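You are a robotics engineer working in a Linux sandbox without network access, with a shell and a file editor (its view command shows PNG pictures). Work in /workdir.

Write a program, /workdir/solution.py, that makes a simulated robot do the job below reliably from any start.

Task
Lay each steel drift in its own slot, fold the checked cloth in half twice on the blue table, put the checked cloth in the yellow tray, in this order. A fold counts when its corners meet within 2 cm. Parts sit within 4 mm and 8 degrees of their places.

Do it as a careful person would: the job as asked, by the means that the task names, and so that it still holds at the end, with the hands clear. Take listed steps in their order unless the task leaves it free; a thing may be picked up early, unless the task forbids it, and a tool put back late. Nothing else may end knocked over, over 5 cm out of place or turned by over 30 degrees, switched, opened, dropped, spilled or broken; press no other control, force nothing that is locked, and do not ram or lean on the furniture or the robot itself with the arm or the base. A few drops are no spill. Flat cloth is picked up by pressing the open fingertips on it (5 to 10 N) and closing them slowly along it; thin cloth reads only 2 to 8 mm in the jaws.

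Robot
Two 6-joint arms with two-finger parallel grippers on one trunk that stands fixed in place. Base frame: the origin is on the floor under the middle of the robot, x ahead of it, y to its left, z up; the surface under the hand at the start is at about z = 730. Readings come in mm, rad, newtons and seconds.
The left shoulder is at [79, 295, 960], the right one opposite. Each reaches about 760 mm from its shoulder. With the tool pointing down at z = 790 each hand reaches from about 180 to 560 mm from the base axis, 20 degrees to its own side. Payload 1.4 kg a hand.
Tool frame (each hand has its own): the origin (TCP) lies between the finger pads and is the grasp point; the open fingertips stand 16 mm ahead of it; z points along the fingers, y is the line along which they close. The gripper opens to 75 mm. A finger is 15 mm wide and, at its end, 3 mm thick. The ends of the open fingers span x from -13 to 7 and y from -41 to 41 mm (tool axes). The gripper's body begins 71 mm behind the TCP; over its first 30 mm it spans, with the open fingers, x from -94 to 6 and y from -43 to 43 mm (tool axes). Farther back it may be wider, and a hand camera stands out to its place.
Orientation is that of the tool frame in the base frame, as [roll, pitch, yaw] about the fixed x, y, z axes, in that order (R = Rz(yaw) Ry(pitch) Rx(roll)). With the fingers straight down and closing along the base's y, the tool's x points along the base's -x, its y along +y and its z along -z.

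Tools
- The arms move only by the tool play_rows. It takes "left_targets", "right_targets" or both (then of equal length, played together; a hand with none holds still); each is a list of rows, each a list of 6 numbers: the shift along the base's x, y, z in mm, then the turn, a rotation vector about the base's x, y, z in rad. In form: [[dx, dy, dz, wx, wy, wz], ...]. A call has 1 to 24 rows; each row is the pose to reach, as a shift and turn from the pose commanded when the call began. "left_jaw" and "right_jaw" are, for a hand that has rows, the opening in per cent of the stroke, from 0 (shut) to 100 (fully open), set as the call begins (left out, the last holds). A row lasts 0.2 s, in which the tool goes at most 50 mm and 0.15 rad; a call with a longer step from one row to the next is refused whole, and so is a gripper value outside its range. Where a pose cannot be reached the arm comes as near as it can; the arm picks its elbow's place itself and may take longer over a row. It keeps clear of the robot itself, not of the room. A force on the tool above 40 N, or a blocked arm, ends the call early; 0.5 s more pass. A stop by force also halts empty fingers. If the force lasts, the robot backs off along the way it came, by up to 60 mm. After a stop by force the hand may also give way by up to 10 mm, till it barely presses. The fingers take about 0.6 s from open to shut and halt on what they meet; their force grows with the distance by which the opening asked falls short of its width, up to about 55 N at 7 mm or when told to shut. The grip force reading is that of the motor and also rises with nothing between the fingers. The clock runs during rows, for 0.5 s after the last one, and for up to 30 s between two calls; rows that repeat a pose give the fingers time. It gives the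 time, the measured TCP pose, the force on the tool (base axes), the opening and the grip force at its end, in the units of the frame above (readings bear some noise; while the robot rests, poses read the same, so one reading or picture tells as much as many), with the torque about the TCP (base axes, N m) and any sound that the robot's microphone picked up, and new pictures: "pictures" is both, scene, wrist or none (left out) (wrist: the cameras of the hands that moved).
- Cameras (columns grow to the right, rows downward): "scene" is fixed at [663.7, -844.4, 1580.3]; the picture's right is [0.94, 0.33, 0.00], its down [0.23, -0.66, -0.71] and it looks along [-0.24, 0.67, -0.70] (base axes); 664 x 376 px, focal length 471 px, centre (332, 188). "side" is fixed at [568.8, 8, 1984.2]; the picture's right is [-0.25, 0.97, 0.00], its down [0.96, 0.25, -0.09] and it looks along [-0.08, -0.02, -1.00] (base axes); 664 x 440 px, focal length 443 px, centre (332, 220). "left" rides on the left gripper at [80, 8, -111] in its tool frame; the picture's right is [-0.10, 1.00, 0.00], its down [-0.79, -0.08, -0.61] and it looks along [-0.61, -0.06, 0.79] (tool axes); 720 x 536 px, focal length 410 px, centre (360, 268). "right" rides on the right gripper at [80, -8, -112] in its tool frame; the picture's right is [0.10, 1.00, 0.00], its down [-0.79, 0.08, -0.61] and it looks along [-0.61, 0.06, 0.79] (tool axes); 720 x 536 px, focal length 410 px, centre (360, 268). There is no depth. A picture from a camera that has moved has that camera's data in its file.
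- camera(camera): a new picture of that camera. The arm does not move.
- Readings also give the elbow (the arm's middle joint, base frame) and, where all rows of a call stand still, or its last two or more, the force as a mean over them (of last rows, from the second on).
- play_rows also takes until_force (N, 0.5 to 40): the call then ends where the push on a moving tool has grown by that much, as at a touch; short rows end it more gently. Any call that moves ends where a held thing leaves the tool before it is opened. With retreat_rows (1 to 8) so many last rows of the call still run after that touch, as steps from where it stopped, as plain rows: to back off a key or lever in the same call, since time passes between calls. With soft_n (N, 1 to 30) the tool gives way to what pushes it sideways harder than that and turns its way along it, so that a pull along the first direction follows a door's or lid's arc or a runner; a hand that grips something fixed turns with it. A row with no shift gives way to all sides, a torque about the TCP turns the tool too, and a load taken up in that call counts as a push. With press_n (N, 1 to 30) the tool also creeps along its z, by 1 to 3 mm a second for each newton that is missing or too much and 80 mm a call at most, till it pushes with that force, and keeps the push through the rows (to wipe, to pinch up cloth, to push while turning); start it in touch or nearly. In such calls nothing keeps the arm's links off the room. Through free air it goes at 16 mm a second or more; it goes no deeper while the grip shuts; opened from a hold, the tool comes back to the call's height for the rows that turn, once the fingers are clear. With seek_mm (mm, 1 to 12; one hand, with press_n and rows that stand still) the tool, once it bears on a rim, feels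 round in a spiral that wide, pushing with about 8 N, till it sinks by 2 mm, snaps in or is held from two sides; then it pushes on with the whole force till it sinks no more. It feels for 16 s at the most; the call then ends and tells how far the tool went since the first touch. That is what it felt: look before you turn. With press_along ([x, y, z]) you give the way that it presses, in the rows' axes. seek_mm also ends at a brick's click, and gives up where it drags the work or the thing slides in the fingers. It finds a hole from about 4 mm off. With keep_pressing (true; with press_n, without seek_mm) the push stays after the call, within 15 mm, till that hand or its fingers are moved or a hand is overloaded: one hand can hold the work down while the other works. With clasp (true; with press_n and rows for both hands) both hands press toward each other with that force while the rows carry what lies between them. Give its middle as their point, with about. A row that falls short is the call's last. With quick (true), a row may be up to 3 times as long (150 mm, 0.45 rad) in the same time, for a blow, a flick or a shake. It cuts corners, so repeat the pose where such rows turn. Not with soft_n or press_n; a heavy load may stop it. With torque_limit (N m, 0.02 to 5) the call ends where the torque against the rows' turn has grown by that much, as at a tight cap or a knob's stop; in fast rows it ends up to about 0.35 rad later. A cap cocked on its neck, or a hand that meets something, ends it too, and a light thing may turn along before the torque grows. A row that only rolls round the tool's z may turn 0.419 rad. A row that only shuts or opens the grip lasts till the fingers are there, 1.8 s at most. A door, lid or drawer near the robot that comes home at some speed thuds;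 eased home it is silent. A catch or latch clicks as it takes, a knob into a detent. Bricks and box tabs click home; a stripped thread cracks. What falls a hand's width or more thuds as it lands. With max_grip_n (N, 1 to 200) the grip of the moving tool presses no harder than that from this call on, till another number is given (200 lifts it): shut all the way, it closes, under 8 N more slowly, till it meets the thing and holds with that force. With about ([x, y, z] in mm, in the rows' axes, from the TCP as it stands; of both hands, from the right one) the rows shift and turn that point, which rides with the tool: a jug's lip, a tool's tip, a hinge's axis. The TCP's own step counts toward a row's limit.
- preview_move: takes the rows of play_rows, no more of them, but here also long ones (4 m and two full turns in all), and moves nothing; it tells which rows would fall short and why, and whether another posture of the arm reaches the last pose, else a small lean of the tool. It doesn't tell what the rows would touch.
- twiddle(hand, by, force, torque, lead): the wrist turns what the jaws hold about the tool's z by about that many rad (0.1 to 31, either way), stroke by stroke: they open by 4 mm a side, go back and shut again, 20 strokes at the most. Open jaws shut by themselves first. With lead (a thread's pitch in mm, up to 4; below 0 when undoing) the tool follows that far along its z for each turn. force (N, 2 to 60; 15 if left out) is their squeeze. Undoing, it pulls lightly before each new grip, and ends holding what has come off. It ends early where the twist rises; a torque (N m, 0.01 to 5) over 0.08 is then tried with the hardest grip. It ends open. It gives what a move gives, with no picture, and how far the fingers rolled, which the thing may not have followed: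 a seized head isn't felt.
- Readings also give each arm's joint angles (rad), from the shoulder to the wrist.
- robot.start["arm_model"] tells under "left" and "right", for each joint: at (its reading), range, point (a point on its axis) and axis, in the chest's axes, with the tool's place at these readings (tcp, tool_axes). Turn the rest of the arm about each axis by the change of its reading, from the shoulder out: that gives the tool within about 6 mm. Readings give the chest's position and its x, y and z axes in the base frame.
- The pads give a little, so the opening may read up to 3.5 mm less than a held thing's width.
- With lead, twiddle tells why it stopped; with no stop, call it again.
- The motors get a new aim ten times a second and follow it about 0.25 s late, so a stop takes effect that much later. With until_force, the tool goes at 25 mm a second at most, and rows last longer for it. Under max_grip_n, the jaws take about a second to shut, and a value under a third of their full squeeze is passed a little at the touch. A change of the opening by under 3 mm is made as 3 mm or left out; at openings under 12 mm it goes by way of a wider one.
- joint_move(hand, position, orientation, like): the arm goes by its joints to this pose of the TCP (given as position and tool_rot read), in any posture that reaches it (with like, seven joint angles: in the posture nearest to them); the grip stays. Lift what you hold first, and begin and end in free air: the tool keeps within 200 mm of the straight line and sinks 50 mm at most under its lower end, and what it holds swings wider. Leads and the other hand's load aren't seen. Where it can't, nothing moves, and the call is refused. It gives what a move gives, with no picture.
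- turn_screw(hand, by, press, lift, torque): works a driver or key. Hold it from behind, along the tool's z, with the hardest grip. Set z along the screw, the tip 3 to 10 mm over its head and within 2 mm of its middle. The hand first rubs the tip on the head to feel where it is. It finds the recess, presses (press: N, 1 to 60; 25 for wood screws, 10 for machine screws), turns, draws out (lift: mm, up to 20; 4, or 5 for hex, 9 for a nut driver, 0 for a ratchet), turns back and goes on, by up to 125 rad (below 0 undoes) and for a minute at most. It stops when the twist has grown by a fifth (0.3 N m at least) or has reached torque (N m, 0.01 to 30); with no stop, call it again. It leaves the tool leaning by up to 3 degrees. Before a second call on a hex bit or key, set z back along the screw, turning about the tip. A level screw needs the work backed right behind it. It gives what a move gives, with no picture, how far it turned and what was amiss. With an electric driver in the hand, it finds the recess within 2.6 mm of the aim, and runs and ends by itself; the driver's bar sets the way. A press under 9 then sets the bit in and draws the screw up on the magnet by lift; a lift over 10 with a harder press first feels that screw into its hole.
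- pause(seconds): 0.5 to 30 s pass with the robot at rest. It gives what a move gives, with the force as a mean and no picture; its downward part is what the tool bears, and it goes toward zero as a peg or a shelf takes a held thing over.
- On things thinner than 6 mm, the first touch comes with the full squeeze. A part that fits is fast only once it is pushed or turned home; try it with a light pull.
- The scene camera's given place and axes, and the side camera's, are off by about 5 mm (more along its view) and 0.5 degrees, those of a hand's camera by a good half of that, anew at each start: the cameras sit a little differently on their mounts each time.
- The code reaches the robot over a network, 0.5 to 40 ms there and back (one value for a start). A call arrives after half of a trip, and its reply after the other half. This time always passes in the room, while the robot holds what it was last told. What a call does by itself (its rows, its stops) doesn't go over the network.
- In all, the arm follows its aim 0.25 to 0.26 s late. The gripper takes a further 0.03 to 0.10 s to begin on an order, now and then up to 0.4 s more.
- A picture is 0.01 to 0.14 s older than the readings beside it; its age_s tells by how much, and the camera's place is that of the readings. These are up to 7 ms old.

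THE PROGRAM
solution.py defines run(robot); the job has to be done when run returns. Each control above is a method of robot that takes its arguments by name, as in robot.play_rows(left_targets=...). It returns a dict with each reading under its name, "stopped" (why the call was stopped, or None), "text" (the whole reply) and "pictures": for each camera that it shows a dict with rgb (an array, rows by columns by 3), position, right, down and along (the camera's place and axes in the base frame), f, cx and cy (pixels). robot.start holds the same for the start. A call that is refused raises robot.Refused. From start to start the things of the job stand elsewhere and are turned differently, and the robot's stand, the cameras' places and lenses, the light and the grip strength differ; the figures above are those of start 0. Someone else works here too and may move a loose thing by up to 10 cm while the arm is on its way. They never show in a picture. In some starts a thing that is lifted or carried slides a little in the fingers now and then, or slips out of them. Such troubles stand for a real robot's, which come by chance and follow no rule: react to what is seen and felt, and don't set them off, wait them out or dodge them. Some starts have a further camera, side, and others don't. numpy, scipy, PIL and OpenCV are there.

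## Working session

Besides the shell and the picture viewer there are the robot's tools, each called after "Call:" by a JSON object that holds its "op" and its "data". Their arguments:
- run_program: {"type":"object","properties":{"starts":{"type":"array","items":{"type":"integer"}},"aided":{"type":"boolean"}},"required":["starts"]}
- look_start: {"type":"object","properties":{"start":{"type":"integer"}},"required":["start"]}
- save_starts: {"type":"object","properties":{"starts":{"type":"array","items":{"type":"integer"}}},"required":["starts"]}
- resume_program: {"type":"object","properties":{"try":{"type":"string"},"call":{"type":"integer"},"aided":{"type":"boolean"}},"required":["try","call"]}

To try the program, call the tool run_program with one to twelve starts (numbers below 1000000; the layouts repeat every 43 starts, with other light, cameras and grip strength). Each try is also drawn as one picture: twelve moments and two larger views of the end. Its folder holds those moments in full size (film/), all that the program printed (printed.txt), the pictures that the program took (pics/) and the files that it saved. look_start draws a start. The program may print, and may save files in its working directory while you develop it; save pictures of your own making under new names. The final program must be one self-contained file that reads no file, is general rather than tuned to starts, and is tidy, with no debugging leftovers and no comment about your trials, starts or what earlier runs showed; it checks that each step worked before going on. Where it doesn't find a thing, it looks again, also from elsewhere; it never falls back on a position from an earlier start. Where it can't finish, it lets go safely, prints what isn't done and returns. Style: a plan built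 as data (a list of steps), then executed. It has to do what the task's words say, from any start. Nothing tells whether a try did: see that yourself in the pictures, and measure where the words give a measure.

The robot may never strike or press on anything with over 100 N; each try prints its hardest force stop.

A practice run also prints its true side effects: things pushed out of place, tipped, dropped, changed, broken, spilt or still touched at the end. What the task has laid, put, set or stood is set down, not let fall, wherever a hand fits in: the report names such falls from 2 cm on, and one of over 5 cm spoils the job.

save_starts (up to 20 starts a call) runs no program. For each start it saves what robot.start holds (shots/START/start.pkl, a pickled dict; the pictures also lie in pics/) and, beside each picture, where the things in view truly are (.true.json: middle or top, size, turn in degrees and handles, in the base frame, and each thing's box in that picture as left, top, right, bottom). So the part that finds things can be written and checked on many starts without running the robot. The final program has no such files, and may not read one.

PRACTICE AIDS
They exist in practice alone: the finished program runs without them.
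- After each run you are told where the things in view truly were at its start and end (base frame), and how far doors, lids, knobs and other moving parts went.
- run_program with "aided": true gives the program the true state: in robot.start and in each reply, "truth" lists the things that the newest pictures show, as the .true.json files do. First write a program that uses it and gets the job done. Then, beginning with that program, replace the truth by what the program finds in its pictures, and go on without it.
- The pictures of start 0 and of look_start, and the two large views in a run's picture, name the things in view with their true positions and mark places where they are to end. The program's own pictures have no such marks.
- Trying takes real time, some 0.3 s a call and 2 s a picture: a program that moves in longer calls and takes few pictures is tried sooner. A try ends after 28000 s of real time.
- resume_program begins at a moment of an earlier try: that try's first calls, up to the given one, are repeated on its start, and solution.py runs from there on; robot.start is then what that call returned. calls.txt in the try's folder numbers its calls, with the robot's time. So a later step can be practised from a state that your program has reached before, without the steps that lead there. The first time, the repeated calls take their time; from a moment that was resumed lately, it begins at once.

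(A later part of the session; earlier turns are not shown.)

```bash
cd /workdir && cat src/65_fold.py
```

```text
# ---------------------------------------------------------------- folding

INSET, GAP, ROOM, NEAREST = 22.0, 9.0, 25.0, 275.0
STRIP_YAW = -1.3
OPEN, STRIP, PACKET = np.array([[1, 1], [0.5, 1], [0.5, 0.5]]) * CLOTH

# How a hem is taken: its thickness, the hands' opening and tilt, their push on the table and the first squeeze, and the
# right jaw's reading with every layer in it. How it is laid: at what height, how far short of the far hem, with what
# allowance across the fold's way, and where it is patted flat.
Hem = namedtuple("Hem", "thick span tilt force squeeze full low short skew pats")
SINGLE_HEM = Hem(thick=1, span=60, tilt=0.0, force=9, squeeze=7, full=1.0, low=3, short=42.5, skew=-5, pats=())
DOUBLE_HEM = Hem(thick=3, span=62, tilt=0.47, force=8, squeeze=60, full=5.3, low=7, short=45.0, skew=0, pats=(18, 33))


class Track(namedtuple("Track", "start way tilt", defaults=[0.0])):
    """A line on the table, along which the fingers close; they are swung across it by tilt."""

    def point(self, along, aside=0.0):
        return self.start + along * toward(self.way) + aside * toward(self.way + np.pi / 2)

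    def moved(self, along, aside=0.0, turn=0.0):
        return Track(self.point(along, aside), self.way + turn, self.tilt)

    def under(self, arm):
        """The track moved so as to start at this arm's fingertips."""
        return self._replace(start=arm.pose(TIP)[:2])

    def hand(self, arm, along, height, lean=0.0, swing=0.0, level=False):
        """The pose with the fingertips over this point, swung along the track by lean and away from the shoulder
        by swing; if level, only across the track."""
        yaw = wrap(self.way + np.pi / 2 + 0.6 * arm.side, np.pi) - 0.6 * arm.side
        tip = at(self.point(along), TABLE + height + 6 * np.sin(self.tilt))
        away = yaw if level else heading(tip - arm.points[0])
        R = (rot(at(toward(away - np.pi / 2), 0) * swing) @ rot(at(toward(self.way - np.pi / 2), 0) * lean)
             @ hand_pose(UP, yaw, self.tilt).R)
        dip = 0 if level else abs(R[2, 1]) * arm.opening / 2
        return Pose(tip + UP * dip - R @ TIP, R)


def side_track(patch, turn, tilt=0.0):
    """The track that enters a patch at the middle of a side, heading this many quarter turns left of its yaw."""
    return Track(patch.centre, patch.yaw + turn * np.pi / 2, tilt).moved(-patch.size[turn % 2] / 2)


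def under_hands(tracks):
    return {arm: track.under(arm) for arm, track in tracks.items()}


class Laundry:
    """The cloth and the tray."""

    def __init__(self, rig, bench):
        self.rig, self.bench = rig, bench
        self.tray = self.cloth = None

    @property
    def front(self):
        """How near the robot a hem may lie."""
        return max(self.rig.table.near_corner[0] + 40, 290)

    # ---- looking

    def views(self, *looks):
        """The scene, and a look by each of these arms at its spot."""
        rig, views = self.rig, []
        for arm, spot in looks:
            views.append(rig.look_at(arm, at(spot, TABLE), FAR_FOCUS))
            rig.park(arm)
        rig.park(*rig.arms)
        scene = rig.scene()
        rig.table.add(scene)
        return [scene] + [view for view in views if view]

    def find(self, *sizes):
        """The cloth; the hands look as well unless the scene shows it in about one of these sizes."""
        table = self.rig.table
        cloth = patch_of(cloth_mask(table, *self.views()))
        if not any(resembles(cloth, size, 25) for size in sizes):
            centre = cloth.centre if cloth else table.near_corner + [230, 450]
            looks = [(arm, [max(centre[0] - 90, 330), centre[1] + 70 * arm.side]) for arm in self.rig.arms]
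            cloth = patch_of(cloth_mask(table, *self.views(*looks)))
        if not cloth:
            raise Trouble("the cloth is not to be seen")
        dbg('cloth', *cloth)
        return cloth

    def find_tray(self):
        table = self.rig.table
        tray = tray_in(table, *self.views())
        for guess in ([250, 130], [130, 130], [370, 130]):
            spot = tray.centre if tray else table.near_corner + guess
            tray = tray_in(table, *self.views((self.rig.right, spot - [35, 0])))
            dbg('tray', *(tray or ()))
            if tray and norm(tray.centre - spot) < 25:
                self.tray = tray
                return
        raise Trouble("the tray is not to be seen")

    def votes(self, view):
        """A plan view that is 1 where the picture shows cloth, and -1 where it shows anything else."""
        cloth, _, shown = cloth_marks(self.rig.table, view, TABLE + 2)
        return (shown * (2.0 * cloth - 1)).astype(np.float32)

    @staticmethod
    def corner(votes, track, side, depth=75):
        """The track moved so as to enter square to the hem, inset from the corner that the votes show
        on its left (side 1) or right; None if they show no such corner."""
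        along, aside = np.meshgrid(np.arange(depth, -50, -1.0), np.arange(-110, 50.0), indexing="ij")
        fits = []
        for turn in np.arange(-0.3, 0.31, 0.015):
            frame = track.moved(0, side * INSET, turn)
            grid = sample(votes, cell_of(frame.point(along[..., None], side * aside[..., None])))
            errors = np.maximum(grid, 0).sum() - grid.cumsum(0).cumsum(1) + 0.7 * np.hypot(along, aside)
            best = np.unravel_index(errors.argmin(), errors.shape)
            fits.append((errors[best], frame.moved(along[best] - 0.5, side * (aside[best] + 0.5 - INSET))))
        errors, found = min(fits, key=lambda fit: fit[0])
        dbg('corner', errors, found.start - track.start, found.way - track.way)
        return found if errors < 900 else None

    def far_hem(self, far, width, depth):
        """The track that enters the far hem at its middle, as the hands see it: each its own corner, if it can."""
        self.rig.stay(self.rig.arms, 1, pictures="wrist")
        votes, ends = [self.votes(arm.view(self.rig.pictures[arm.name])) for arm in self.rig.arms], []
        for side, own, other in ((-1, *votes), (1, *votes[::-1])):
            guess = far.moved(0, side * (width / 2 - INSET))
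            ends.append((self.corner(np.where(own == 0, other / 2, own), guess, side, depth) or guess).start)
        dbg('bottom', (np.mean(ends, 0) - far.start) @ rot(UP * far.way)[:2, :2] * -1, wrap(heading(ends[0] - ends[1]) + np.pi / 2 - far.way), norm(ends[0] - ends[1]))
        return Track(np.mean(ends, 0), heading(ends[0] - ends[1]) + np.pi / 2, far.tilt)

    def left_behind(self, arm, track):
        """How much of the ground where a lifted hem lay still shows cloth."""
        votes = self.votes(arm.view(self.rig.pictures[arm.name]))
        along, aside = np.meshgrid(np.arange(-26, -9.0), np.arange(-25, 26.0))
        return sample(np.maximum(votes, 0), cell_of(track.point(along[..., None], aside[..., None]))).mean()

    # ---- moving along tracks

    def poses(self, tracks, along, height, lean=0.0, level=False):
        """Each hand on its track, swung as little as its reach asks."""
        poses = {}
        for arm, track in tracks.items():
            choices = (track.hand(arm, along, height, lean, swing, level)
                       for swing in sorted(np.arange(-6, 17) / 20, key=abs))
            poses[arm] = next((pose for pose in choices if self.rig.reaches(arm, pose)), None)
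            if poses[arm] is None:
                raise Trouble(f"the cloth is out of the {arm.name} arm's reach")
        return poses

    def follow(self, stops, **options):
        return self.rig.move({arm: [stop[arm] for stop in stops] for arm in stops[0]}, **options)

    def go(self, tracks, *rows, pace=15, **options):
        return self.follow([self.poses(tracks, *row) for row in rows], pace=pace, **options)

    # ---- sliding

    def room(self, cloth):
        """How far the patch keeps off the board and the tray, up to as much as it needs."""
        board = Patch(self.bench.board.p[:2], self.bench.board.yaw, BOARD_SIZE, 1.0)
        return min(gap_to(cloth, rim_of(board)), gap_to(cloth, rim_of(self.tray)), ROOM)

    def with_room(self, cloth):
        """The patch moved sideways as far as that takes."""
        choices = [cloth._replace(centre=cloth.centre + [0, shift]) for shift in np.arange(-120.0, 121, 4)]
        return max(choices, key=lambda choice: self.room(choice) - 0.1 * norm(choice.centre - cloth.centre))

    def drag(self, steps, height, force, level=False):
        """Set the fingertips on the cloth, draw them through these tracks and lift them straight off."""
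        rig = self.rig
        rig.press(self.poses(steps[0], 0, height, 0, level), -force * UP)
        self.follow([self.poses(step, 0, height, 0, level) for step in steps[1:]], pace=10, hold=2, force=-force * UP)
        here = under_hands(steps[-1])
        rig.press(self.poses(here, 0, height, 0, level), -force * UP)
        self.go(here, (0, height + 18, 0, level), (0, 90, 0, level))

    def slide(self, cloth, goal, yaw, lead=0.0):
        """Slide the cloth under the tips of both hands, which stand lead ahead of its middle."""
        steps = []
        far, near = self.rig.arms[::-1 if yaw >= 0 else 1]
        for t in np.linspace(0, 1, 7):
            there = cloth._replace(centre=cloth.centre + (goal - cloth.centre) * [np.sin(t * np.pi / 2), t],
                                   yaw=cloth.yaw + (yaw - cloth.yaw) * t)
            there = self.with_room(there) if t else there
            across = Track(there.centre, there.yaw).moved(lead)
            steps.append({near: across._replace(tilt=0.23 * abs(there.yaw)).moved(0, near.side * (110 + 3 * t)),
                          far: across.moved(0, far.side * (110 + 3 * t), far.side * np.pi / 2)})
        dbg('slide to', there.centre, there.yaw)
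        self.go(steps[0], (0, 70), (0, 25), pace=25, jaw=0, max_grip_n=10)
        self.rig.settle(self.poses(steps[0], 0, 15), 2, 1)
        self.drag(steps, 3, 3)

    def twist(self, packet, goal, turn, floor=0.0):
        """Slide and turn the folded cloth under the right hand's open fingers."""
        arm = self.rig.right
        steps = [{arm: Track(packet.centre + (goal - packet.centre) * t, np.pi / 2 + 0.45 + turn * (t - 0.5))}
                 for t in np.linspace(0, 1, 7)]
        self.rig.travel(arm, self.poses(steps[0], 0, 70, 0, True)[arm], jaw=STROKE)
        self.go(steps[0], (0, floor + 30, 0, True), (0, floor + 10, 0, True), hold=1)
        self.drag(steps, floor + 5, 2.5, True)

    def smooth(self, cloth, hem):
        """Draw the near hem toward the robot under the shut fingertips, which pulls out the ridges behind it."""
        near, half = side_track(cloth, 0, hem.tilt), cloth.size[1] / 2 - INSET
        pull = np.clip(near.start[0] + 15 - NEAREST, 10, 36)
        steps = [{arm: near.moved(15 - by, arm.side * half) for arm in self.rig.arms} for by in np.linspace(0, pull, 4)]
        for arm, pose in self.poses(steps[0], 0, 70, 0, True).items():
            self.rig.travel(arm, pose, jaw=0, max_grip_n=10)
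        self.go(steps[0], (0, 25, 0, True))
        self.rig.settle(self.poses(steps[0], 0, 18, 0, True), 2, 2)
        self.drag(steps, 2, 3, True)

    def square_up(self, cloth, anyway):
        """Bring the open cloth between the board and the tray, its hem square to the robot."""
        for turn in range(3):
            goal = self.with_room(Patch(np.array([self.front + CLOTH / 2 + 15, cloth.centre[1]]), 0.0, OPEN, 1.0))
            ahead, aside = cloth.centre - goal.centre
            free = self.room(cloth) > self.room(goal) - 15
            if free and abs(cloth.yaw) < 0.07 and abs(aside) < 14 and ahead > -25 and (turn or not anyway):
                break
            self.slide(cloth, goal.centre, 0.0, -np.clip(ahead, 0, 60))
            cloth = self.find(OPEN)
        return cloth

    def turn_strip(self, strip):
        """Turn the once folded cloth till its right end faces the robot."""
        place = np.array([self.front + 165, 20])
        for _ in range(3):
            if strip.size[0] > strip.size[1]:
                if abs(strip.yaw - np.pi / 2 - STRIP_YAW) < 0.15 and strip.centre[0] > place[0] - 18:
                    break
                strip = strip._replace(yaw=strip.yaw - np.pi / 2, size=strip.size[::-1])
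            self.slide(strip, place, STRIP_YAW)
            truth('fold1', self.rig)
            strip = self.find(STRIP[::-1])
        return strip

    # ---- folding

    def scoop(self, tracks, hem):
        """Take the hem where each track starts: one finger scrapes along the table while the other holds the cloth
        down. Returns the tracks, starting at the closed fingers."""
        rig, arms, span = self.rig, list(tracks), hem.span
        middle, height, lean = span / 2 - GAP, 1 + hem.thick / 2, hem.thick / span
        goals, above = (self.poses(tracks, middle, height + rise, lean, True) for rise in (0, 12))
        self.go(tracks, (middle, height + 30, lean, True), (middle, height + 12, lean, True), pace=20, hold=1, jaw=span)
        rig.settle(above, 1.5, 2)
        for rows in (5, 8, 8):
            if not rig.press(goals, -hem.force * UP, rows=rows):
                break
        rig.stay(arms, 12 if hem.squeeze < 8 else 6, jaw=0, max_grip_n=hem.squeeze)
        rig.press({arm: Pose(at(arm.pose.p, goal.p[2]), goal.R) for arm, goal in goals.items()}, -UP)
        rig.stay(arms, 3)
        rig.stay(arms, 3, jaw=0, max_grip_n=60)
        held = under_hands(tracks)
        self.go(held, (2, 25, lean), (8, 60, lean), pace=12, hold=1, pictures="wrist")
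        return held

    def take_corners(self, near, width, hem, leeway):
        """Lift the near corners; if only one shows well, it must be within leeway of where it is expected.
        Returns what scoop does, or None if they are not both in the hands."""
        rig = self.rig
        tracks = {arm: near.moved(0, arm.side * (width / 2 - INSET)) for arm in rig.arms}
        for arm, pose in self.poses(tracks, 0, 70, 0.0, True).items():
            rig.travel(arm, pose, jaw=hem.span, max_grip_n=200)
        seen = [self.corner(self.votes(rig.look(arm)), track, arm.side) for arm, track in tracks.items()]
        shifts = [found.start - track.start for found, track in zip(seen, tracks.values()) if found]
        if not all(seen) or abs(norm(seen[0].start - seen[1].start) + 2 * INSET - width) > 15:
            shifts = [shift for shift in sorted(shifts, key=norm)[:1] if norm(shift) < leeway] * 2
            dbg('T one corner', shifts)
        if not shifts:
            dbg('T no corners')
            return None
        tracks = {arm: near._replace(start=tracks[arm].start + shift) for arm, shift in zip(rig.arms, shifts)}
        held = self.scoop(tracks, hem)
        behind = max(self.left_behind(arm, track) for arm, track in held.items())
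        dbg('T scoop', 'jaws', *[arm.opening for arm in rig.arms], 'behind', behind)
        truth('lifted', rig)
        if rig.left.opening > 1 and rig.right.opening > hem.full and behind < 0.15:
            return held
        self.go(held, (0, 30), (-10, 14), pace=12, hold=1)
        rig.stay(rig.arms, 5, jaw=hem.span)
        self.go(held, (-15, 35), (-10, 90))
        truth('fold1', rig)
        return None

    def carry_over(self, near, width, hem, held):
        """Carry the lifted corners to just above the far ones, following these if they are dragged along.
        Returns the tracks that start there."""
        rig = self.rig
        left, right = (held[arm].start for arm in rig.arms)
        half, near = norm(left - right) / 2 + 2, near._replace(start=(left + right) / 2)

        def over(far):
            slant = hem.skew * half * 2 / CLOTH
            return {arm: far.moved(hem.short - arm.side * slant, hem.skew - arm.side * half) for arm in rig.arms}

        back = min((max(self.front - 30, 290) - min(left[0], right[0])) / np.cos(near.way), 15)
        self.go({arm: near.moved(0, arm.side * half) for arm in rig.arms}, (back / 2, 100), (back, 150), hold=1)
        truth('high', rig)
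        far = self.far_hem(near.moved(back + 189, 0, np.pi), width, 60)
        self.go(over(far), (125, 108), (92, 95), (58, 80), hold=1)
        truth('spread', rig)
        if min(arm.opening for arm in rig.arms) < 1:
            raise Trouble("the cloth has slipped out of the fingers")
        far = self.far_hem(far, width, 40)
        bed = over(far)
        self.go(bed, (28, 55), (15, 40), (6, 27), (1, hem.low + 9, -0.1), pace=12, hold=1)
        rig.settle(self.poses(bed, 1, hem.low + 9, -0.1), 1.5, 2)
        truth('landed', rig)
        for arm, track in over(self.far_hem(far, width, 35)).items():
            dragged = (bed[arm].start - track.start) @ toward(far.way)
            bed[arm] = bed[arm].moved(-np.clip(dragged - 4, 0, 12))
        return bed

    def lay_hem(self, bed, hem):
        """Let the hem unroll while the near finger pins the cloth down, and pat it flat."""
        rig, low = self.rig, hem.low
        self.go(bed, (0, low, -0.1))
        rig.press(self.poses(bed, -2, low, -0.1), -4 * UP, rows=2)
        truth('pinned', rig)
        rig.press(self.poses(bed, -2 - hem.span / 2, low + 3, -0.1), -4 * UP, rows=2, jaw=hem.span)
        rig.stay(rig.arms, 3)
        truth('opened', rig)
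        here = under_hands(bed)
        rig.press(self.poses(here, 0, low, -0.1), -UP, rows=2)
        rows = [(0, low + 12, -0.1)]
        for ahead in hem.pats:
            rows += [(2 - ahead, low + 14, -0.1)] + [(-ahead, low - 2, -0.1)] * 3 + [(-ahead, low + 14, -0.1)]
        self.go(here, *rows, (rows[-1][0] - 20, low + 25), (rows[-1][0] - 20, 80), pace=12)

    def fold(self, cloth, width, hem, attempt):
        """Lay the near corners on the far ones. False if they were not taken, and the cloth is as it was."""
        near = side_track(cloth, 0, hem.tilt)
        held = self.take_corners(near, width, hem, 5 * attempt)
        if held:
            self.lay_hem(self.carry_over(near, width, hem, held), hem)
        return bool(held)

    def check(self, size):
        """The cloth, which must now have about this size."""
        cloth = self.find(size)
        if abs(np.sort(cloth.size) - np.sort(size)).max() > 50:
            raise Trouble("the cloth does not lie folded in half")
        return cloth

    def first_fold(self):
        for attempt in range(5):
            if self.fold(self.square_up(self.find(OPEN), anyway=attempt % 2), CLOTH, SINGLE_HEM, attempt):
                truth('fold1', self.rig)
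                self.cloth = self.check(STRIP)
                return
        raise Trouble("the cloth's hem cannot be taken up")

    def second_fold(self):
        for attempt, hem in enumerate([DOUBLE_HEM] * 3 + [DOUBLE_HEM._replace(full=3.0)] * 3):
            strip = self.turn_strip(self.cloth)
            if self.fold(strip, strip.size[1], hem, attempt):
                truth('fold2', self.rig)
                self.cloth = self.check(PACKET)
                return
            self.cloth = self.find(STRIP[::-1])
        raise Trouble("the folded cloth's end cannot be taken up")

    # ---- putting away

    def turn_packet(self):
        """Slide the folded cloth round till its last fold faces the tray."""
        self.find_tray()
        goal = [np.clip(self.tray.centre[0], self.front + 90, 440), self.tray.centre[1] + TRAY / 2 + 135 + CLOTH / 4]
        self.twist(self.cloth, np.array(goal), np.pi / 2 - self.cloth.yaw)
        truth('fold2', self.rig)
        self.cloth = self.check(PACKET)

    def take_fold(self, packet):
        """Slip one finger under the fold that faces the tray, and lift the fold if the jaws have got hold of it."""
        rig, arm, track = self.rig, self.rig.right, side_track(packet, 1)
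        way, lean, span = {arm: track}, 0.96, 50
        ahead, rise = span / 2 * np.cos(lean), (span / 2 + 3) * np.sin(lean)

        def lower_tip():
            return min(arm.pose([TIP + [0, side * (span / 2 + 2.4), 0] for side in (-1, 1)]), key=lambda tip: tip[2])

        rig.travel(arm, self.poses(way, -25, 90, 0.3, True)[arm], jaw=span, max_grip_n=200)
        self.go(way, (ahead - 25, rise + 35, lean, True), (ahead - 22, rise + 8, lean, True), hold=1)
        rig.settle(self.poses(way, ahead - 22, rise + 8, lean, True), 1.5, 2)
        rig.press(self.poses(way, ahead - 22, rise, lean, True), -2 * UP)
        level = lower_tip()[2] + 1.3
        self.go(way, (ahead - 16, rise + 2, lean, True), hold=1)
        for along in (-9, -2, 5, 12, 19):
            tip = lower_tip()
            step = toward(track.way) * ((track.point(along) - tip[:2]) @ toward(track.way))
            rig.play({arm: [arm.aim.shifted(at(step, 0.8 * (level - tip[2])))] * 2}, until_force=12)
        truth('wedged', rig, 'wrist')
        rig.press(self.poses(under_hands(way), 4 - ahead, 6, lean, True), -2 * UP, jaw=0, max_grip_n=60)
        rig.stay([arm], 3)
        truth('shut', rig)
        way = under_hands(way)
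        if arm.opening < 2.4:
            rig.stay([arm], 3, jaw=16)
            self.go(way, (-25, 12, lean, True), (-45, 25, lean, True), (-45, 70, 0.8, True), pace=12)
            return False
        self.go(way, (0, 25, lean, True), (-5, 65, 0.8, True), pace=12, hold=1)
        truth('lifted', rig)
        return arm.opening > 1

    def gather_fold(self, packet):
        """Take a fold too flat to get under: one finger pins the layers, the other sweeps the fold up to it."""
        rig, arm = self.rig, self.rig.right
        way = {arm: side_track(packet, 1)}

        def poses(span, rise=0):
            return self.poses(way, 60 - span / 2, 2 + rise, 4 / max(span, 20), True)

        rig.travel(arm, poses(72, 80)[arm], jaw=72, max_grip_n=200)
        self.follow([poses(72, 35), poses(72, 14)], pace=20, hold=1)
        rig.settle(poses(72, 14), 1.5, 2)
        rig.press(poses(72), -10 * UP, rows=5)
        for span in (60, 48, 36, 24):
            rig.press(poses(span), -10 * UP, rows=1, jaw=span)
        rig.press(poses(8), -10 * UP, rows=2, jaw=0, max_grip_n=60)
        rig.stay([arm], 3)
        self.go(under_hands(way), (0, 25, 0, True), (0, 65, 0, True), pace=12, hold=1)
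        truth('gathered', rig)
        return arm.opening > 1

    def lay_in_tray(self, beyond, lean, jaw):
        """Draw the held cloth over the rim till the fingers are beyond the tray's middle, lay it down and let go."""
        arm = self.rig.right
        bed = side_track(self.tray, 1).moved(TRAY / 2 - beyond)
        swung = self.poses({arm: bed}, 0, 22, 0.1)[arm].R[:2, 2] @ toward(bed.way + np.pi / 2)
        bed, rim = {arm: bed.moved(0, -60 * swung)}, TRAY / 2 + beyond
        self.go(bed, (rim + 50, 75, lean), (rim - 25, 80, lean))
        self.go(bed, (60, 62, 0.65 * lean), (10, 35, 0.3 * lean), (0, 22, 0.15 * lean), pace=12, hold=1)
        truth('laid', self.rig)
        self.rig.stay([arm], 5, jaw=jaw)
        self.go(bed, (-6, 42, 0.05), (-8, 70), (0, 120), pace=12)

    def even_up(self):
        """Gathering draws the top layer back: stroke it up to the tray's wall, at which the others stop."""
        way = {self.rig.right: side_track(self.tray, 1).moved(TRAY / 2 + 10, -20)}
        for _ in range(2):
            self.go(way, (0, 50), (0, 20), hold=1, jaw=0, max_grip_n=10)
            self.rig.settle(self.poses(way, 0, 20), 1.5, 2)
            self.go(way, (0, TRAY_FLOOR + 4), (27, TRAY_FLOOR + 4), pace=7, hold=1)
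            self.go(way, (25, 50), pace=12)
            truth('end', self.rig)

    def put_away(self):
        arm = self.rig.right
        for attempt in range(5):
            if gap_to(self.tray, [self.cloth.centre]) < 0:
                self.twist(self.cloth, self.tray.centre, 0.0, TRAY_FLOOR)
            elif attempt == 0:
                if self.take_fold(self.cloth):
                    self.lay_in_tray(beyond=55, lean=0.7, jaw=28)
            elif self.gather_fold(self.cloth):
                self.lay_in_tray(beyond=25, lean=-0.2, jaw=70)
                self.even_up()
            view = self.rig.look_at(arm, at(self.tray.centre - [35, 0], TABLE), FAR_FOCUS)
            seen = view and patch_of(cloth_mask(self.rig.table, view, z=TABLE + 14))
            dbg('T seen', *(seen or ()), 'off', (seen.centre - self.tray.centre) if seen else None)
            self.cloth = seen if seen and gap_to(self.tray, [seen.centre]) < 0 else self.find(PACKET)
            truth('end', self.rig)
            if gap_to(self.tray, [self.cloth.centre]) < 40 - TRAY / 2:
                return
        raise Trouble("the cloth will not go into the tray")
```

```bash
cd /workdir && cat src/30_arm.py src/90_plan.py; cat dev/x6.py dev/x7.py; cat mkfull.sh mkfinal.sh
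```

```text
# ---------------------------------------------------------------- the arms

STROKE = 75.0
TIP = np.array([0.0, 0.0, 16.0])
FINGER = np.array([[-49.3, 1.89, -34.87], [-5.2, -0.4, 15.4], [5.42, 0.43, 15.76], [6.21, 2.39, 15.83],
                   [6.49, 7.14, -11.96], [7.23, 23.52, -52.97], [4.9, 23.6, -61.3]])
GRIPPER = np.array([[x, side * y, z] for side in (-1, 1) for x, y, z in (
    (-94, 46, -71), (-94, 46, -110), (100, 32, -100), (100, 32, -135), (-85, 38, -200), (-5, 38, -200))])
OPEN_HAND = np.vstack([GRIPPER, [[x, side * y, z] for side in (-1, 1) for x, y, z in ((0, 42, 16), (5, 55, -58))]])
JOINTS = [0, 1, 3, 4, 5, 6]
JOINT_PLAY = np.array([0.003, 0.011, 0.006, 0.004, 0.004, 0.004])
WIGGLE = np.array([0.5, 1.2, -1.2, 0.7, 0.7, 0.7])
JOINT_STIFFNESS = np.array([75.0, 75.0, 75.0, 15.0, 15.0, 15.0]) * 1000


def hand_pose(p, yaw=0.0, tilt=0.0):
    """Fingers down, closing across the heading yaw, their tips swung along it by tilt."""
    return Pose(p, rot(UP * yaw) @ rot([0, -tilt, 0]) @ np.diag([-1.0, 1.0, -1.0]))


def tips_at(p, yaw=0.0, tilt=0.0):
    pose = hand_pose(p, yaw, tilt)
    return pose.shifted(-pose.R @ TIP)


PARKED = {"left": hand_pose([250, 340, 930]), "right": hand_pose([205, -275, 930], 1.35)}


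def finger(side, opening):
    return (FINGER + [0, opening / 2, 0]) * [1, side, 1]


def cross_matrix(v):
    return np.array([[0, -v[2], v[1]], [v[2], 0, -v[0]], [-v[1], v[0], 0]])


class Arm:
    """One arm. Its poses are true ones, in the table's frame: the readings are corrected
    by a model of the joints' errors that is learnt from the hand camera's pictures."""

    def __init__(self, name, start):
        self.name, self.side = name, 1 if name == "left" else -1
        model = start["arm_model"][name]
        chest = Pose(start["chest position"], np.array(start["chest axes"]).T)
        self.rest, self.limits = np.array(model["at"])[JOINTS], np.array(model["range"])[JOINTS].T
        self.points, self.axes = chest(model["point"])[JOINTS], unit(np.array(model["axis"])[JOINTS] @ chest.R.T)
        u, _, vt = np.linalg.svd(np.array(model["tool_axes"]).T)
        self.tool = chest * Pose(model["tcp"], u @ vt)
        self.fixes, self.finger_fits, self.load = [], [], 0.0
        self.learn()
        self.parked = self.joints_for(PARKED[name], 0.15)
        self.take(start)
        self.aim, self.aim_known = self.read, True
        self.drawn_mount = self.mount = self.read.inv() * View(start["pictures"][name]).pose

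    def take(self, reply):
        self.read = Pose(reply[self.name + "_position"],
                         Rotation.from_euler("xyz", reply[self.name + "_tool_rot"]).as_matrix())
        self.q = self.solve(self.read, np.array(reply[self.name + "_joint angles"])[JOINTS])[0]
        self.opening = reply[self.name + "_gripper_width"]
        self.force = np.array(reply[self.name + "_ft_force"])

    def forward(self, q):
        """The tool's pose as it would be read, and its Jacobian."""
        link, points, axes = Pose(np.zeros(3), np.eye(3)), [], []
        for point, axis, angle in zip(self.points, self.axes, q - self.rest):
            points.append(link(point))
            axes.append(link.R @ axis)
            turn = rot(axis * angle)
            link = link * Pose(point - turn @ point, turn)
        tool = link * self.tool
        return tool, np.vstack([np.cross(axes, tool.p - points).T, np.transpose(axes)])

    def solve(self, pose, q, correct=False):
        scale = np.array([1, 1, 1, 200, 200, 200])
        for _ in range(25):
            tool, jac = self.forward(q)
            miss = (tool.moved(self.error(q)) if correct else tool).step_to(pose) * scale
            if norm(miss) < 0.03:
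                break
            jac = jac * scale[:, None]
            step = np.linalg.solve(jac.T @ jac + 30 * np.eye(6), jac.T @ miss)
            q = q + step * min(1, 0.5 / abs(step).max())
            q[2] = max(q[2], 0.1)
        return q, norm(miss)

    def joints_for(self, pose, bend=0.3):
        """Joint readings that truly give this pose, or None if it is out of reach."""
        swing = heading(pose.p - self.points[0])
        twist = wrap(swing - heading(pose.R[:, 1]) + np.pi / 2)
        guess = np.array([-self.side * swing, 0.7, 1.3, 1.1, np.pi / 2, -self.side * twist])
        q, miss = self.solve(pose, guess, True)
        inside = (q > self.limits[0] + 0.05).all() and (q < self.limits[1] - 0.05).all()
        return q if miss < 1 and inside and q[2] > bend and self.gap_to_body(q) > min(20 + 45 * bend, 34) else None

    def gap_to_body(self, q):
        """How far camera and gripper keep off the arm's own foot and the beam that it stands on."""
        points = [[ahead, across, back] for across in (-38, 38)
                  for ahead, back in ((0, 10), (0, -50), (0, -110), (-66, -66))]
        x, y, z = self.forward(q)[0](points + [[80, 8 * self.side, -111]]).T
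        beam = np.hypot(np.maximum(x - 160, 0), np.maximum(abs(z - 815) - 20, 0))
        foot = np.hypot(x - self.points[0][0], y - self.points[0][1]) - 65 + np.maximum(z - 1000, 0)
        return min(beam.min(), foot.min())

    def bend(self, q, force):
        """How much farther the soft joints must be told to go for the tool to push with this force."""
        return self.forward(q)[1][:3].T @ (force + UP * self.load) / JOINT_STIFFNESS

    def error_terms(self, q):
        """Unit causes of error: those that hold everywhere, and those near this posture only."""
        tool, jac = self.forward(q)
        frame = np.eye(6)
        frame[:3, 3:] = -cross_matrix(tool.p - [500, 0, TABLE])
        growth = np.r_[tool.p - [500, 0, TABLE], 0, 0, 0][:, None]
        return np.hstack([0.04 * jac, 0.04 * jac * jac[2] / 500, frame * [12, 12, 3, 0.006, 0.006, 0.012],
                          0.01 * growth, np.kron(np.diag([2, 0.006]), tool.R)]), 0.003 * jac

    @staticmethod
    def nearness(a, b):
        return np.exp(-((a[:, None] - b[None]) ** 2).sum(2) / 0.6)

    def learn(self):
        """Fit the errors to the pictures so far, as a Gaussian process."""
        fixes = self.fixes[:8] + self.fixes[8:][-24:]
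        self.known = np.array([q for q, _, _ in fixes]).reshape(-1, 6)
        self.wide, self.near = np.zeros((0, 25)), np.zeros((0, 6))
        errors, noise = np.zeros((len(fixes), 6)), np.zeros((6 * len(fixes),) * 2)
        for i, (q, camera, covariance) in enumerate(fixes):
            wide, near = self.error_terms(q)
            self.wide, self.near = np.vstack([self.wide, wide]), np.vstack([self.near, near])
            tool = camera * self.mount.inv()
            errors[i] = self.forward(q)[0].step_to(tool)
            lever = np.eye(6)
            lever[:3, 3:] = -cross_matrix(tool.p - camera.p)
            noise[6 * i:6 * i + 6, 6 * i:6 * i + 6] = (4 * lever @ covariance @ lever.T
                                                       + np.diag([0.4] * 3 + [0.0015] * 3) ** 2)
        local = np.kron(self.nearness(self.known, self.known), np.ones((6, 6))) * (self.near @ self.near.T)
        self.weights = np.linalg.solve(self.wide @ self.wide.T + local + noise, errors.ravel())

    def error(self, q):
        wide, near = self.error_terms(q)
        local = np.repeat(self.nearness(q[None], self.known)[0], 6) * self.weights
        return wide @ (self.wide.T @ self.weights) + near @ (self.near.T @ local)

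    @property
    def pose(self):
        return self.read.moved(self.error(self.q))

    def view(self, picture):
        """This hand's picture, with the gripper marked as hidden."""
        view = View(picture).seen_from(self.mount)
        for side in (-1, 1):
            fill(view.hidden, view.project(np.vstack([finger(side, self.opening),
                                                      [[-45, side * (self.opening / 2 + 30), -62]]])))
        fill(view.hidden, view.project([[x, y, z] for x, z in ((7, -66), (-60, -37), (7, -100))
                                        for y in (-75, 75)]))
        view.hidden = cv2.dilate(view.hidden, disk(4))
        return view.seen_from(self.pose * self.mount)

    def find_mount(self, view):
        """Find how the camera sits on the hand, from the outline of the open fingers."""
        edges, polarity = [], []
        for side in (-1, 1):
            corners = finger(side, self.opening)
            for a, b, count in zip(corners, corners[1:], (4, 1, 1, 3, 4)):
                edges += list(pieces(a, b, norm(b - a) / count))
                polarity += [-side] * count
        edges = np.array(edges)

        def mount(x):
            return self.drawn_mount * Pose(x[:3], rot(x[3:]))

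        step, _, _, found = fit_edges(view, lambda x: (edges, np.array(polarity)),
                                      lambda x, e: view.seen_from(mount(x)).project(e),
                                      [2.5, 2.5, 6] + [0.005] * 3)
        if np.percentile(found, 25) > 0.4:
            self.finger_fits.append(step)
            self.mount = mount(np.median(self.finger_fits, axis=0))


class Rig:
    """The robot: moves its arms in true coordinates and takes located pictures."""

    def __init__(self, robot):
        self.robot = robot
        self.left, self.right = self.arms = [Arm(name, robot.start) for name in ("left", "right")]
        self.table, self.pictures = None, {}

    def play(self, paths, jaw=None, **options):
        """Play poses (as read) for each arm, but for any that it falls short of. Returns why it stopped, or None."""
        count = max(len(path) for path in paths.values())
        queue = [{arm: path[min(i, len(path) - 1)] for arm, path in paths.items()} for i in range(count)]
        skip = 1
        while queue:
            steps = {arm: arm.aim.step_to(pose) for arm, pose in queue[0].items()}
            longest = max(max(norm(step[:3]) / 48, norm(step[3:]) / 0.145) for step in steps.values())
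            parts = int(longest / (3 if options.get("quick") else 1)) + 1
            rows = [{arm: arm.aim.moved(step * k / parts) for arm, step in steps.items()} for k in range(1, parts)]
            bridge = len(rows)
            rows = (rows + queue)[:24]
            call = {}
            for arm in paths:
                call[arm.name + "_targets"] = [arm.aim.step_to(row[arm]).tolist() for row in rows]
                arm.aim = rows[-1][arm]
                if jaw is not None:
                    call[arm.name + "_jaw"] = float(np.clip(100 * jaw / STROKE, 0, 100))
            reply = self.robot.play_rows(**call, **options)
            self.pictures = reply["pictures"]
            short = re.search(r"out of reach.*?row (\d+)", reply["text"])
            for arm in self.arms:
                arm.take(reply)
                if reply["stopped"] or short:
                    arm.aim, arm.aim_known = arm.read if arm in paths else arm.aim, False
            if reply["stopped"]:
                return reply["stopped"]
            queue = queue[max((int(short[1]) if short else len(rows)) - bridge, skip):]
            skip = 2 * skip if short else 1
        return None

    def move(self, goals, pace=35.0, hold=0, force=0.0, **options):
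        """Take each arm through its list of true poses, all in step, at pace mm a row, pushing with force."""
        stops = {}
        for arm, poses in goals.items():
            joints = [arm.joints_for(pose, 0.15) for pose in poses]
            if any(q is None for q in joints):
                raise Trouble(f"a pose is out of the {arm.name} arm's reach")
            stops[arm] = [arm.solve(arm.aim, arm.q)[0]]
            lag = stops[arm][0] - arm.q - arm.bend(arm.q, force)
            for before, q in zip([arm.q] + joints, joints):
                way = np.sign(q - before)
                keep = (abs(q - before) < 0.0015) | ((abs(q - before) < 0.05) & (lag * way > JOINT_PLAY))
                lag = np.where(keep, lag, way * JOINT_PLAY)
                stops[arm].append(q + lag + arm.bend(q, force))
        paths = {arm: [] for arm in goals}
        for leg in range(len(stops[arm]) - 1):
            def between(arm, t):
                return arm.forward(stops[arm][leg] * (1 - t) + stops[arm][leg + 1] * t)[0]

            count = 1
            for arm in goals:
                poses = [between(arm, t) for t in np.linspace(0, 1, 5)]
                steps = np.array([a.step_to(b) for a, b in zip(poses, poses[1:])])
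                count = max(count, 4 * norm(steps[:, :3]).max() / pace,
                            4 * norm(steps[:, 3:]).max() / max(0.13, pace / 380))
            for arm in goals:
                paths[arm] += [between(arm, t) for t in np.linspace(0, 1, int(np.ceil(count)) + 1)[1:]]
        return self.play({arm: path + path[-1:] * hold for arm, path in paths.items()}, **options)

    def press(self, goals, force, rows=4, **options):
        """Push at these poses with this force: a vector, or one for each arm."""
        paths, forces = {}, force if isinstance(force, dict) else dict.fromkeys(goals, force)
        for arm, pose in goals.items():
            force = forces[arm]
            q = arm.joints_for(pose, 0.15)
            if q is None:
                raise Trouble(f"a pose is out of the {arm.name} arm's reach")
            friction = JOINT_PLAY * np.clip((arm.bend(q, force) - arm.bend(q, 0)) / 0.01, -1, 1)
            start, end = arm.solve(arm.aim, arm.q)[0], q + arm.bend(q, force) + friction
            paths[arm] = [arm.forward(start + (end - start) * t)[0] for t in np.arange(1, rows + 1) / rows]
        return self.play({arm: path + path[-1:] for arm, path in paths.items()}, **options)

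    def overhang(self, pose, outline=OPEN_HAND):
        """How far the hand at this pose is too near the far wall and the left one."""
        return np.maximum(pose(outline)[:, :2].max(0) - self.table.far_corner + [22, 18], 0)

    def reaches(self, arm, *poses, bend=0.55, slack=0, outline=OPEN_HAND):
        """Whether these poses are in reach and off the walls; half shut fingers leave some slack at the left one."""
        return all((self.overhang(pose, outline) <= [0, slack]).all() and arm.joints_for(pose, bend) is not None
                   for pose in poses)

    def way(self, arm, start, a, goal):
        """Poses from start (joints a) to goal that keep the fingers near the straight line and off the walls."""
        b = arm.joints_for(goal, 0.15)
        if b is None:
            raise Trouble(f"a pose is out of the {arm.name} arm's reach")
        poses = []
        for t in np.linspace(0, 1, int(max(norm(goal.p - start.p) / 60, abs(b - a).max() / 0.35)) + 2)[1:-1]:
            q = a + (b - a) * t
            swung = arm.forward(q)[0].moved(arm.error(q))
            straight = Pose(start.p + (goal.p - start.p) * t, swung.R)
            choices = [straight, Pose(at(swung.p, straight.p[2]), swung.R)]
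            choices += [straight.shifted([out, 0, 0]) for out in (20, 40, 60, 90)]
            choices = [pose.shifted(-at(self.overhang(pose), 0)) for pose in choices]
            poses += [pose for pose in choices if arm.joints_for(pose, 0.2) is not None][:1]
        return poses + [goal], b

    def travel(self, arm, *stops, **options):
        poses, q = [arm.pose], arm.q
        for stop in stops:
            leg, q = self.way(arm, poses[-1], q, stop)
            poses += leg
        return self.move({arm: poses[1:]}, **options)

    def settle(self, goals, within=1.0, tries=3):
        """Work against the joints' friction till each arm is at its goal."""
        for _ in range(tries):
            misses = {arm: arm.pose.step_to(goal) for arm, goal in goals.items()}
            off = {arm: [goals[arm]] for arm, miss in misses.items()
                   if norm(miss[:3]) > within or norm(miss[3:]) > 0.01 * within}
            if not off:
                return
            self.move(off, hold=1)

    def stay(self, arms, rows, **options):
        return self.play({arm: [arm.aim] * rows for arm in arms}, **options)

    def find_aim(self, *arms):
        """A stop leaves an arm commanded to some pose near its reading: come to that from both sides to learn it."""
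        arms, readings = [arm for arm in arms if not arm.aim_known], []
        for way in (0.03, -0.03) * bool(arms):
            self.play({arm: [arm.forward(arm.solve(arm.aim, arm.q)[0] + way * WIGGLE)[0]] * 2 + [arm.aim] * 3
                       for arm in arms})
            readings.append([arm.q for arm in arms])
        for arm, joints in zip(arms, zip(*readings)):
            dbg('aim', arm.name, arm.aim.step_to(arm.forward(np.mean(joints, 0))[0]) * DEG)
            arm.aim, arm.aim_known = arm.forward(np.mean(joints, 0))[0], True

    def put_down(self, arm):
        """Lower whatever this hand holds till it rests, let go and rise."""
        if 1 < arm.opening < 25:
            depth = max(arm.pose(TIP)[2] - TABLE - 2, 1)
            self.play({arm: [arm.aim.shifted(-UP * down) for down in np.linspace(0, depth, int(depth / 10) + 2)[1:]]},
                      until_force=12)
            arm.load = 0.0
            self.stay([arm], 4, jaw=35)
            self.play({arm: [arm.aim.shifted(UP * rise) for rise in (15, 35, 60)]})

    def park(self, *arms):
        self.move({arm: [PARKED[arm.name].moved(arm.error(arm.parked))] for arm in arms})
        self.find_aim(*arms)

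    def scene(self):
        view = View(self.robot.camera(camera="scene")["pictures"]["scene"])
        return view.seen_from(self.table.eye) if self.table else view

    def snap(self, arm):
        self.stay([arm], 1, pictures="wrist")
        return arm.view(self.pictures[arm.name])

    def look(self, arm):
        """A picture of this hand's camera, located against the table where that shows."""
        view = self.snap(arm)
        if arm.opening > 70 and len(arm.finger_fits) < 5:
            arm.find_mount(view)
            view = arm.view(self.pictures[arm.name])
        return self.place(arm, arm.q, view)

    def look_at(self, arm, target, focus, yaws=(0.0, -0.5, 0.5, -1.0, 1.0)):
        """Look with the target at the point focus of the tool's frame. None if no such pose is in reach."""
        for tilts in ((0.1, 0.0, 0.2, -0.1), (0.3, -0.2, 0.4, -0.3, 0.5)):
            for yaw in yaws:
                for tilt in tilts:
                    pose = hand_pose(target, yaw, tilt)
                    pose = pose.shifted(-pose.R @ focus)
                    if self.reaches(arm, pose):
                        self.travel(arm, pose, jaw=STROKE)
                        self.find_aim(arm)
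                        return self.look(arm)
        return None

    def place(self, arm, q, view):
        rough = len(arm.fixes) < 3
        fix = self.table.locate(view, [30] * 3 + [0.08] * 3 if rough else [6] * 3 + [0.02] * 3)
        if rough and fix and fix.agreement < 0.9:
            fix = self.table.locate(view.seen_from(fix.pose), [30] * 3 + [0.08] * 3)
        view.fix = fix if fix and fix.agreement > 0.82 else None
        if view.fix:
            arm.fixes.append((q, fix.pose, fix.covariance))
            arm.learn()
            view.pose = arm.forward(q)[0].moved(arm.error(q)) * arm.mount
        return view


# ---------------------------------------------------------------- the job

def plan_for(rig):
    """The steps of the job: what each achieves, what does it, and with what."""
    bench = Workbench(rig)
    laundry = Laundry(rig, bench)
    return [
        ("locate the hands on the table", calibrate, rig),
        ("find the board with the slots", bench.find_board),
        *[(f"lay the {drift.name} drift if it lies handy", bench.lay, drift, False) for drift in DRIFTS[::-1]],
        *[(f"see the {drift.name} drift into its slot", bench.lay, drift, True) for drift in DRIFTS[::-1]],
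        ("find the tray", laundry.find_tray),
        ("fold the cloth once", laundry.first_fold),
        ("fold the cloth again", laundry.second_fold),
        ("turn the folded cloth to the tray", laundry.turn_packet),
        ("put the cloth in the tray", laundry.put_away),
        ("take the hands clear", rig.park, *rig.arms),
    ]


def give_up(rig):
    """Set down whatever the hands hold and take them clear, as far as that can be done."""
    for action, arm in itertools.product((rig.put_down, rig.park), rig.arms):
        try:
            action(arm)
        except (Trouble, rig.robot.Refused) as error:
            print(f"The {arm.name} hand stays where it is: {error}.")


def run(robot):
    rig = Rig(robot)
    plan = plan_for(rig)
    for index, (aim, action, *arguments) in enumerate(plan):
        try:
            action(*arguments)
            dbg('step', index, aim)
        except Exception as error:
            dbg('T FAILED', repr(error), traceback.format_exc())
            print(f"Could not {aim}: {error}.")
            give_up(rig)
            print("Not done:", "; ".join(step[0] for step in plan[index:]))
            return
    print("The drifts lie in their slots, and the folded cloth lies in the tray.")
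SKIP = range(2, 12)
SKIP = range(12, 17)
import random
_ins = Workbench.insert; _done = set()
def _ins2(s, drift, held):
    rig, arm = s.rig, s.arm
    if drift not in _done and len(_done) < 3 and drift.name != 'long' and random.random() < 0.6:
        _done.add(drift)
        lane = random.choice([y for y in (72, 24, -24, -72) if y > drift.slot])
        x, yaw = random.uniform(-38, 25), random.choice([0, 0, 0, 0.2, -0.2])
        slot = s.board * flat_pose([x, lane, HEX_FLAT], yaw)
        hand = flat_pose([0, 0, 0], wrap(slot.yaw, np.pi) - heading(-arm.pose.R[:, 0])) * arm.pose
        g = aligned(hand, held, slot.p + UP * 17, slot.R[:, 0])
        if rig.reaches(arm, g, g.shifted(UP * 15), bend=0.4):
            rig.travel(arm, g.shifted(UP * 15), pace=25); rig.move({arm: [g]}, pace=8, hold=1); rig.settle({arm: g}, 1.0, 2)
            arm.load = 0; rig.stay([arm], 5, jaw=27, pictures='wrist')
            t = REC[0].truth.get(drift.name + ' drift', {})
            dbg('T drop', drift.name, lane, round(x), yaw, '->', s.board.inv()(np.array(t.get('middle', t.get('centre', [0, 0, 0])), float)).round())
            return False
    return _ins(s, drift, held)
Workbench.insert = _ins2
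#!/bin/bash
# development build: final code with its hooks
cd /workdir; cat src/[1-9]*.py dev/full.py dev/rec.py dev/full2.py $1 > solution.py; python3 -m py_compile solution.py
#!/bin/bash
cd /workdir; cat src/[1-9]*.py | grep -vE '^\s*(dbg|truth)\(' > solution.py; python3 -m py_compile solution.py; grep -nE 'dbg|truth|REC\b|X\[' solution.py; python3 -m pyflakes solution.py 2>/dev/null
```

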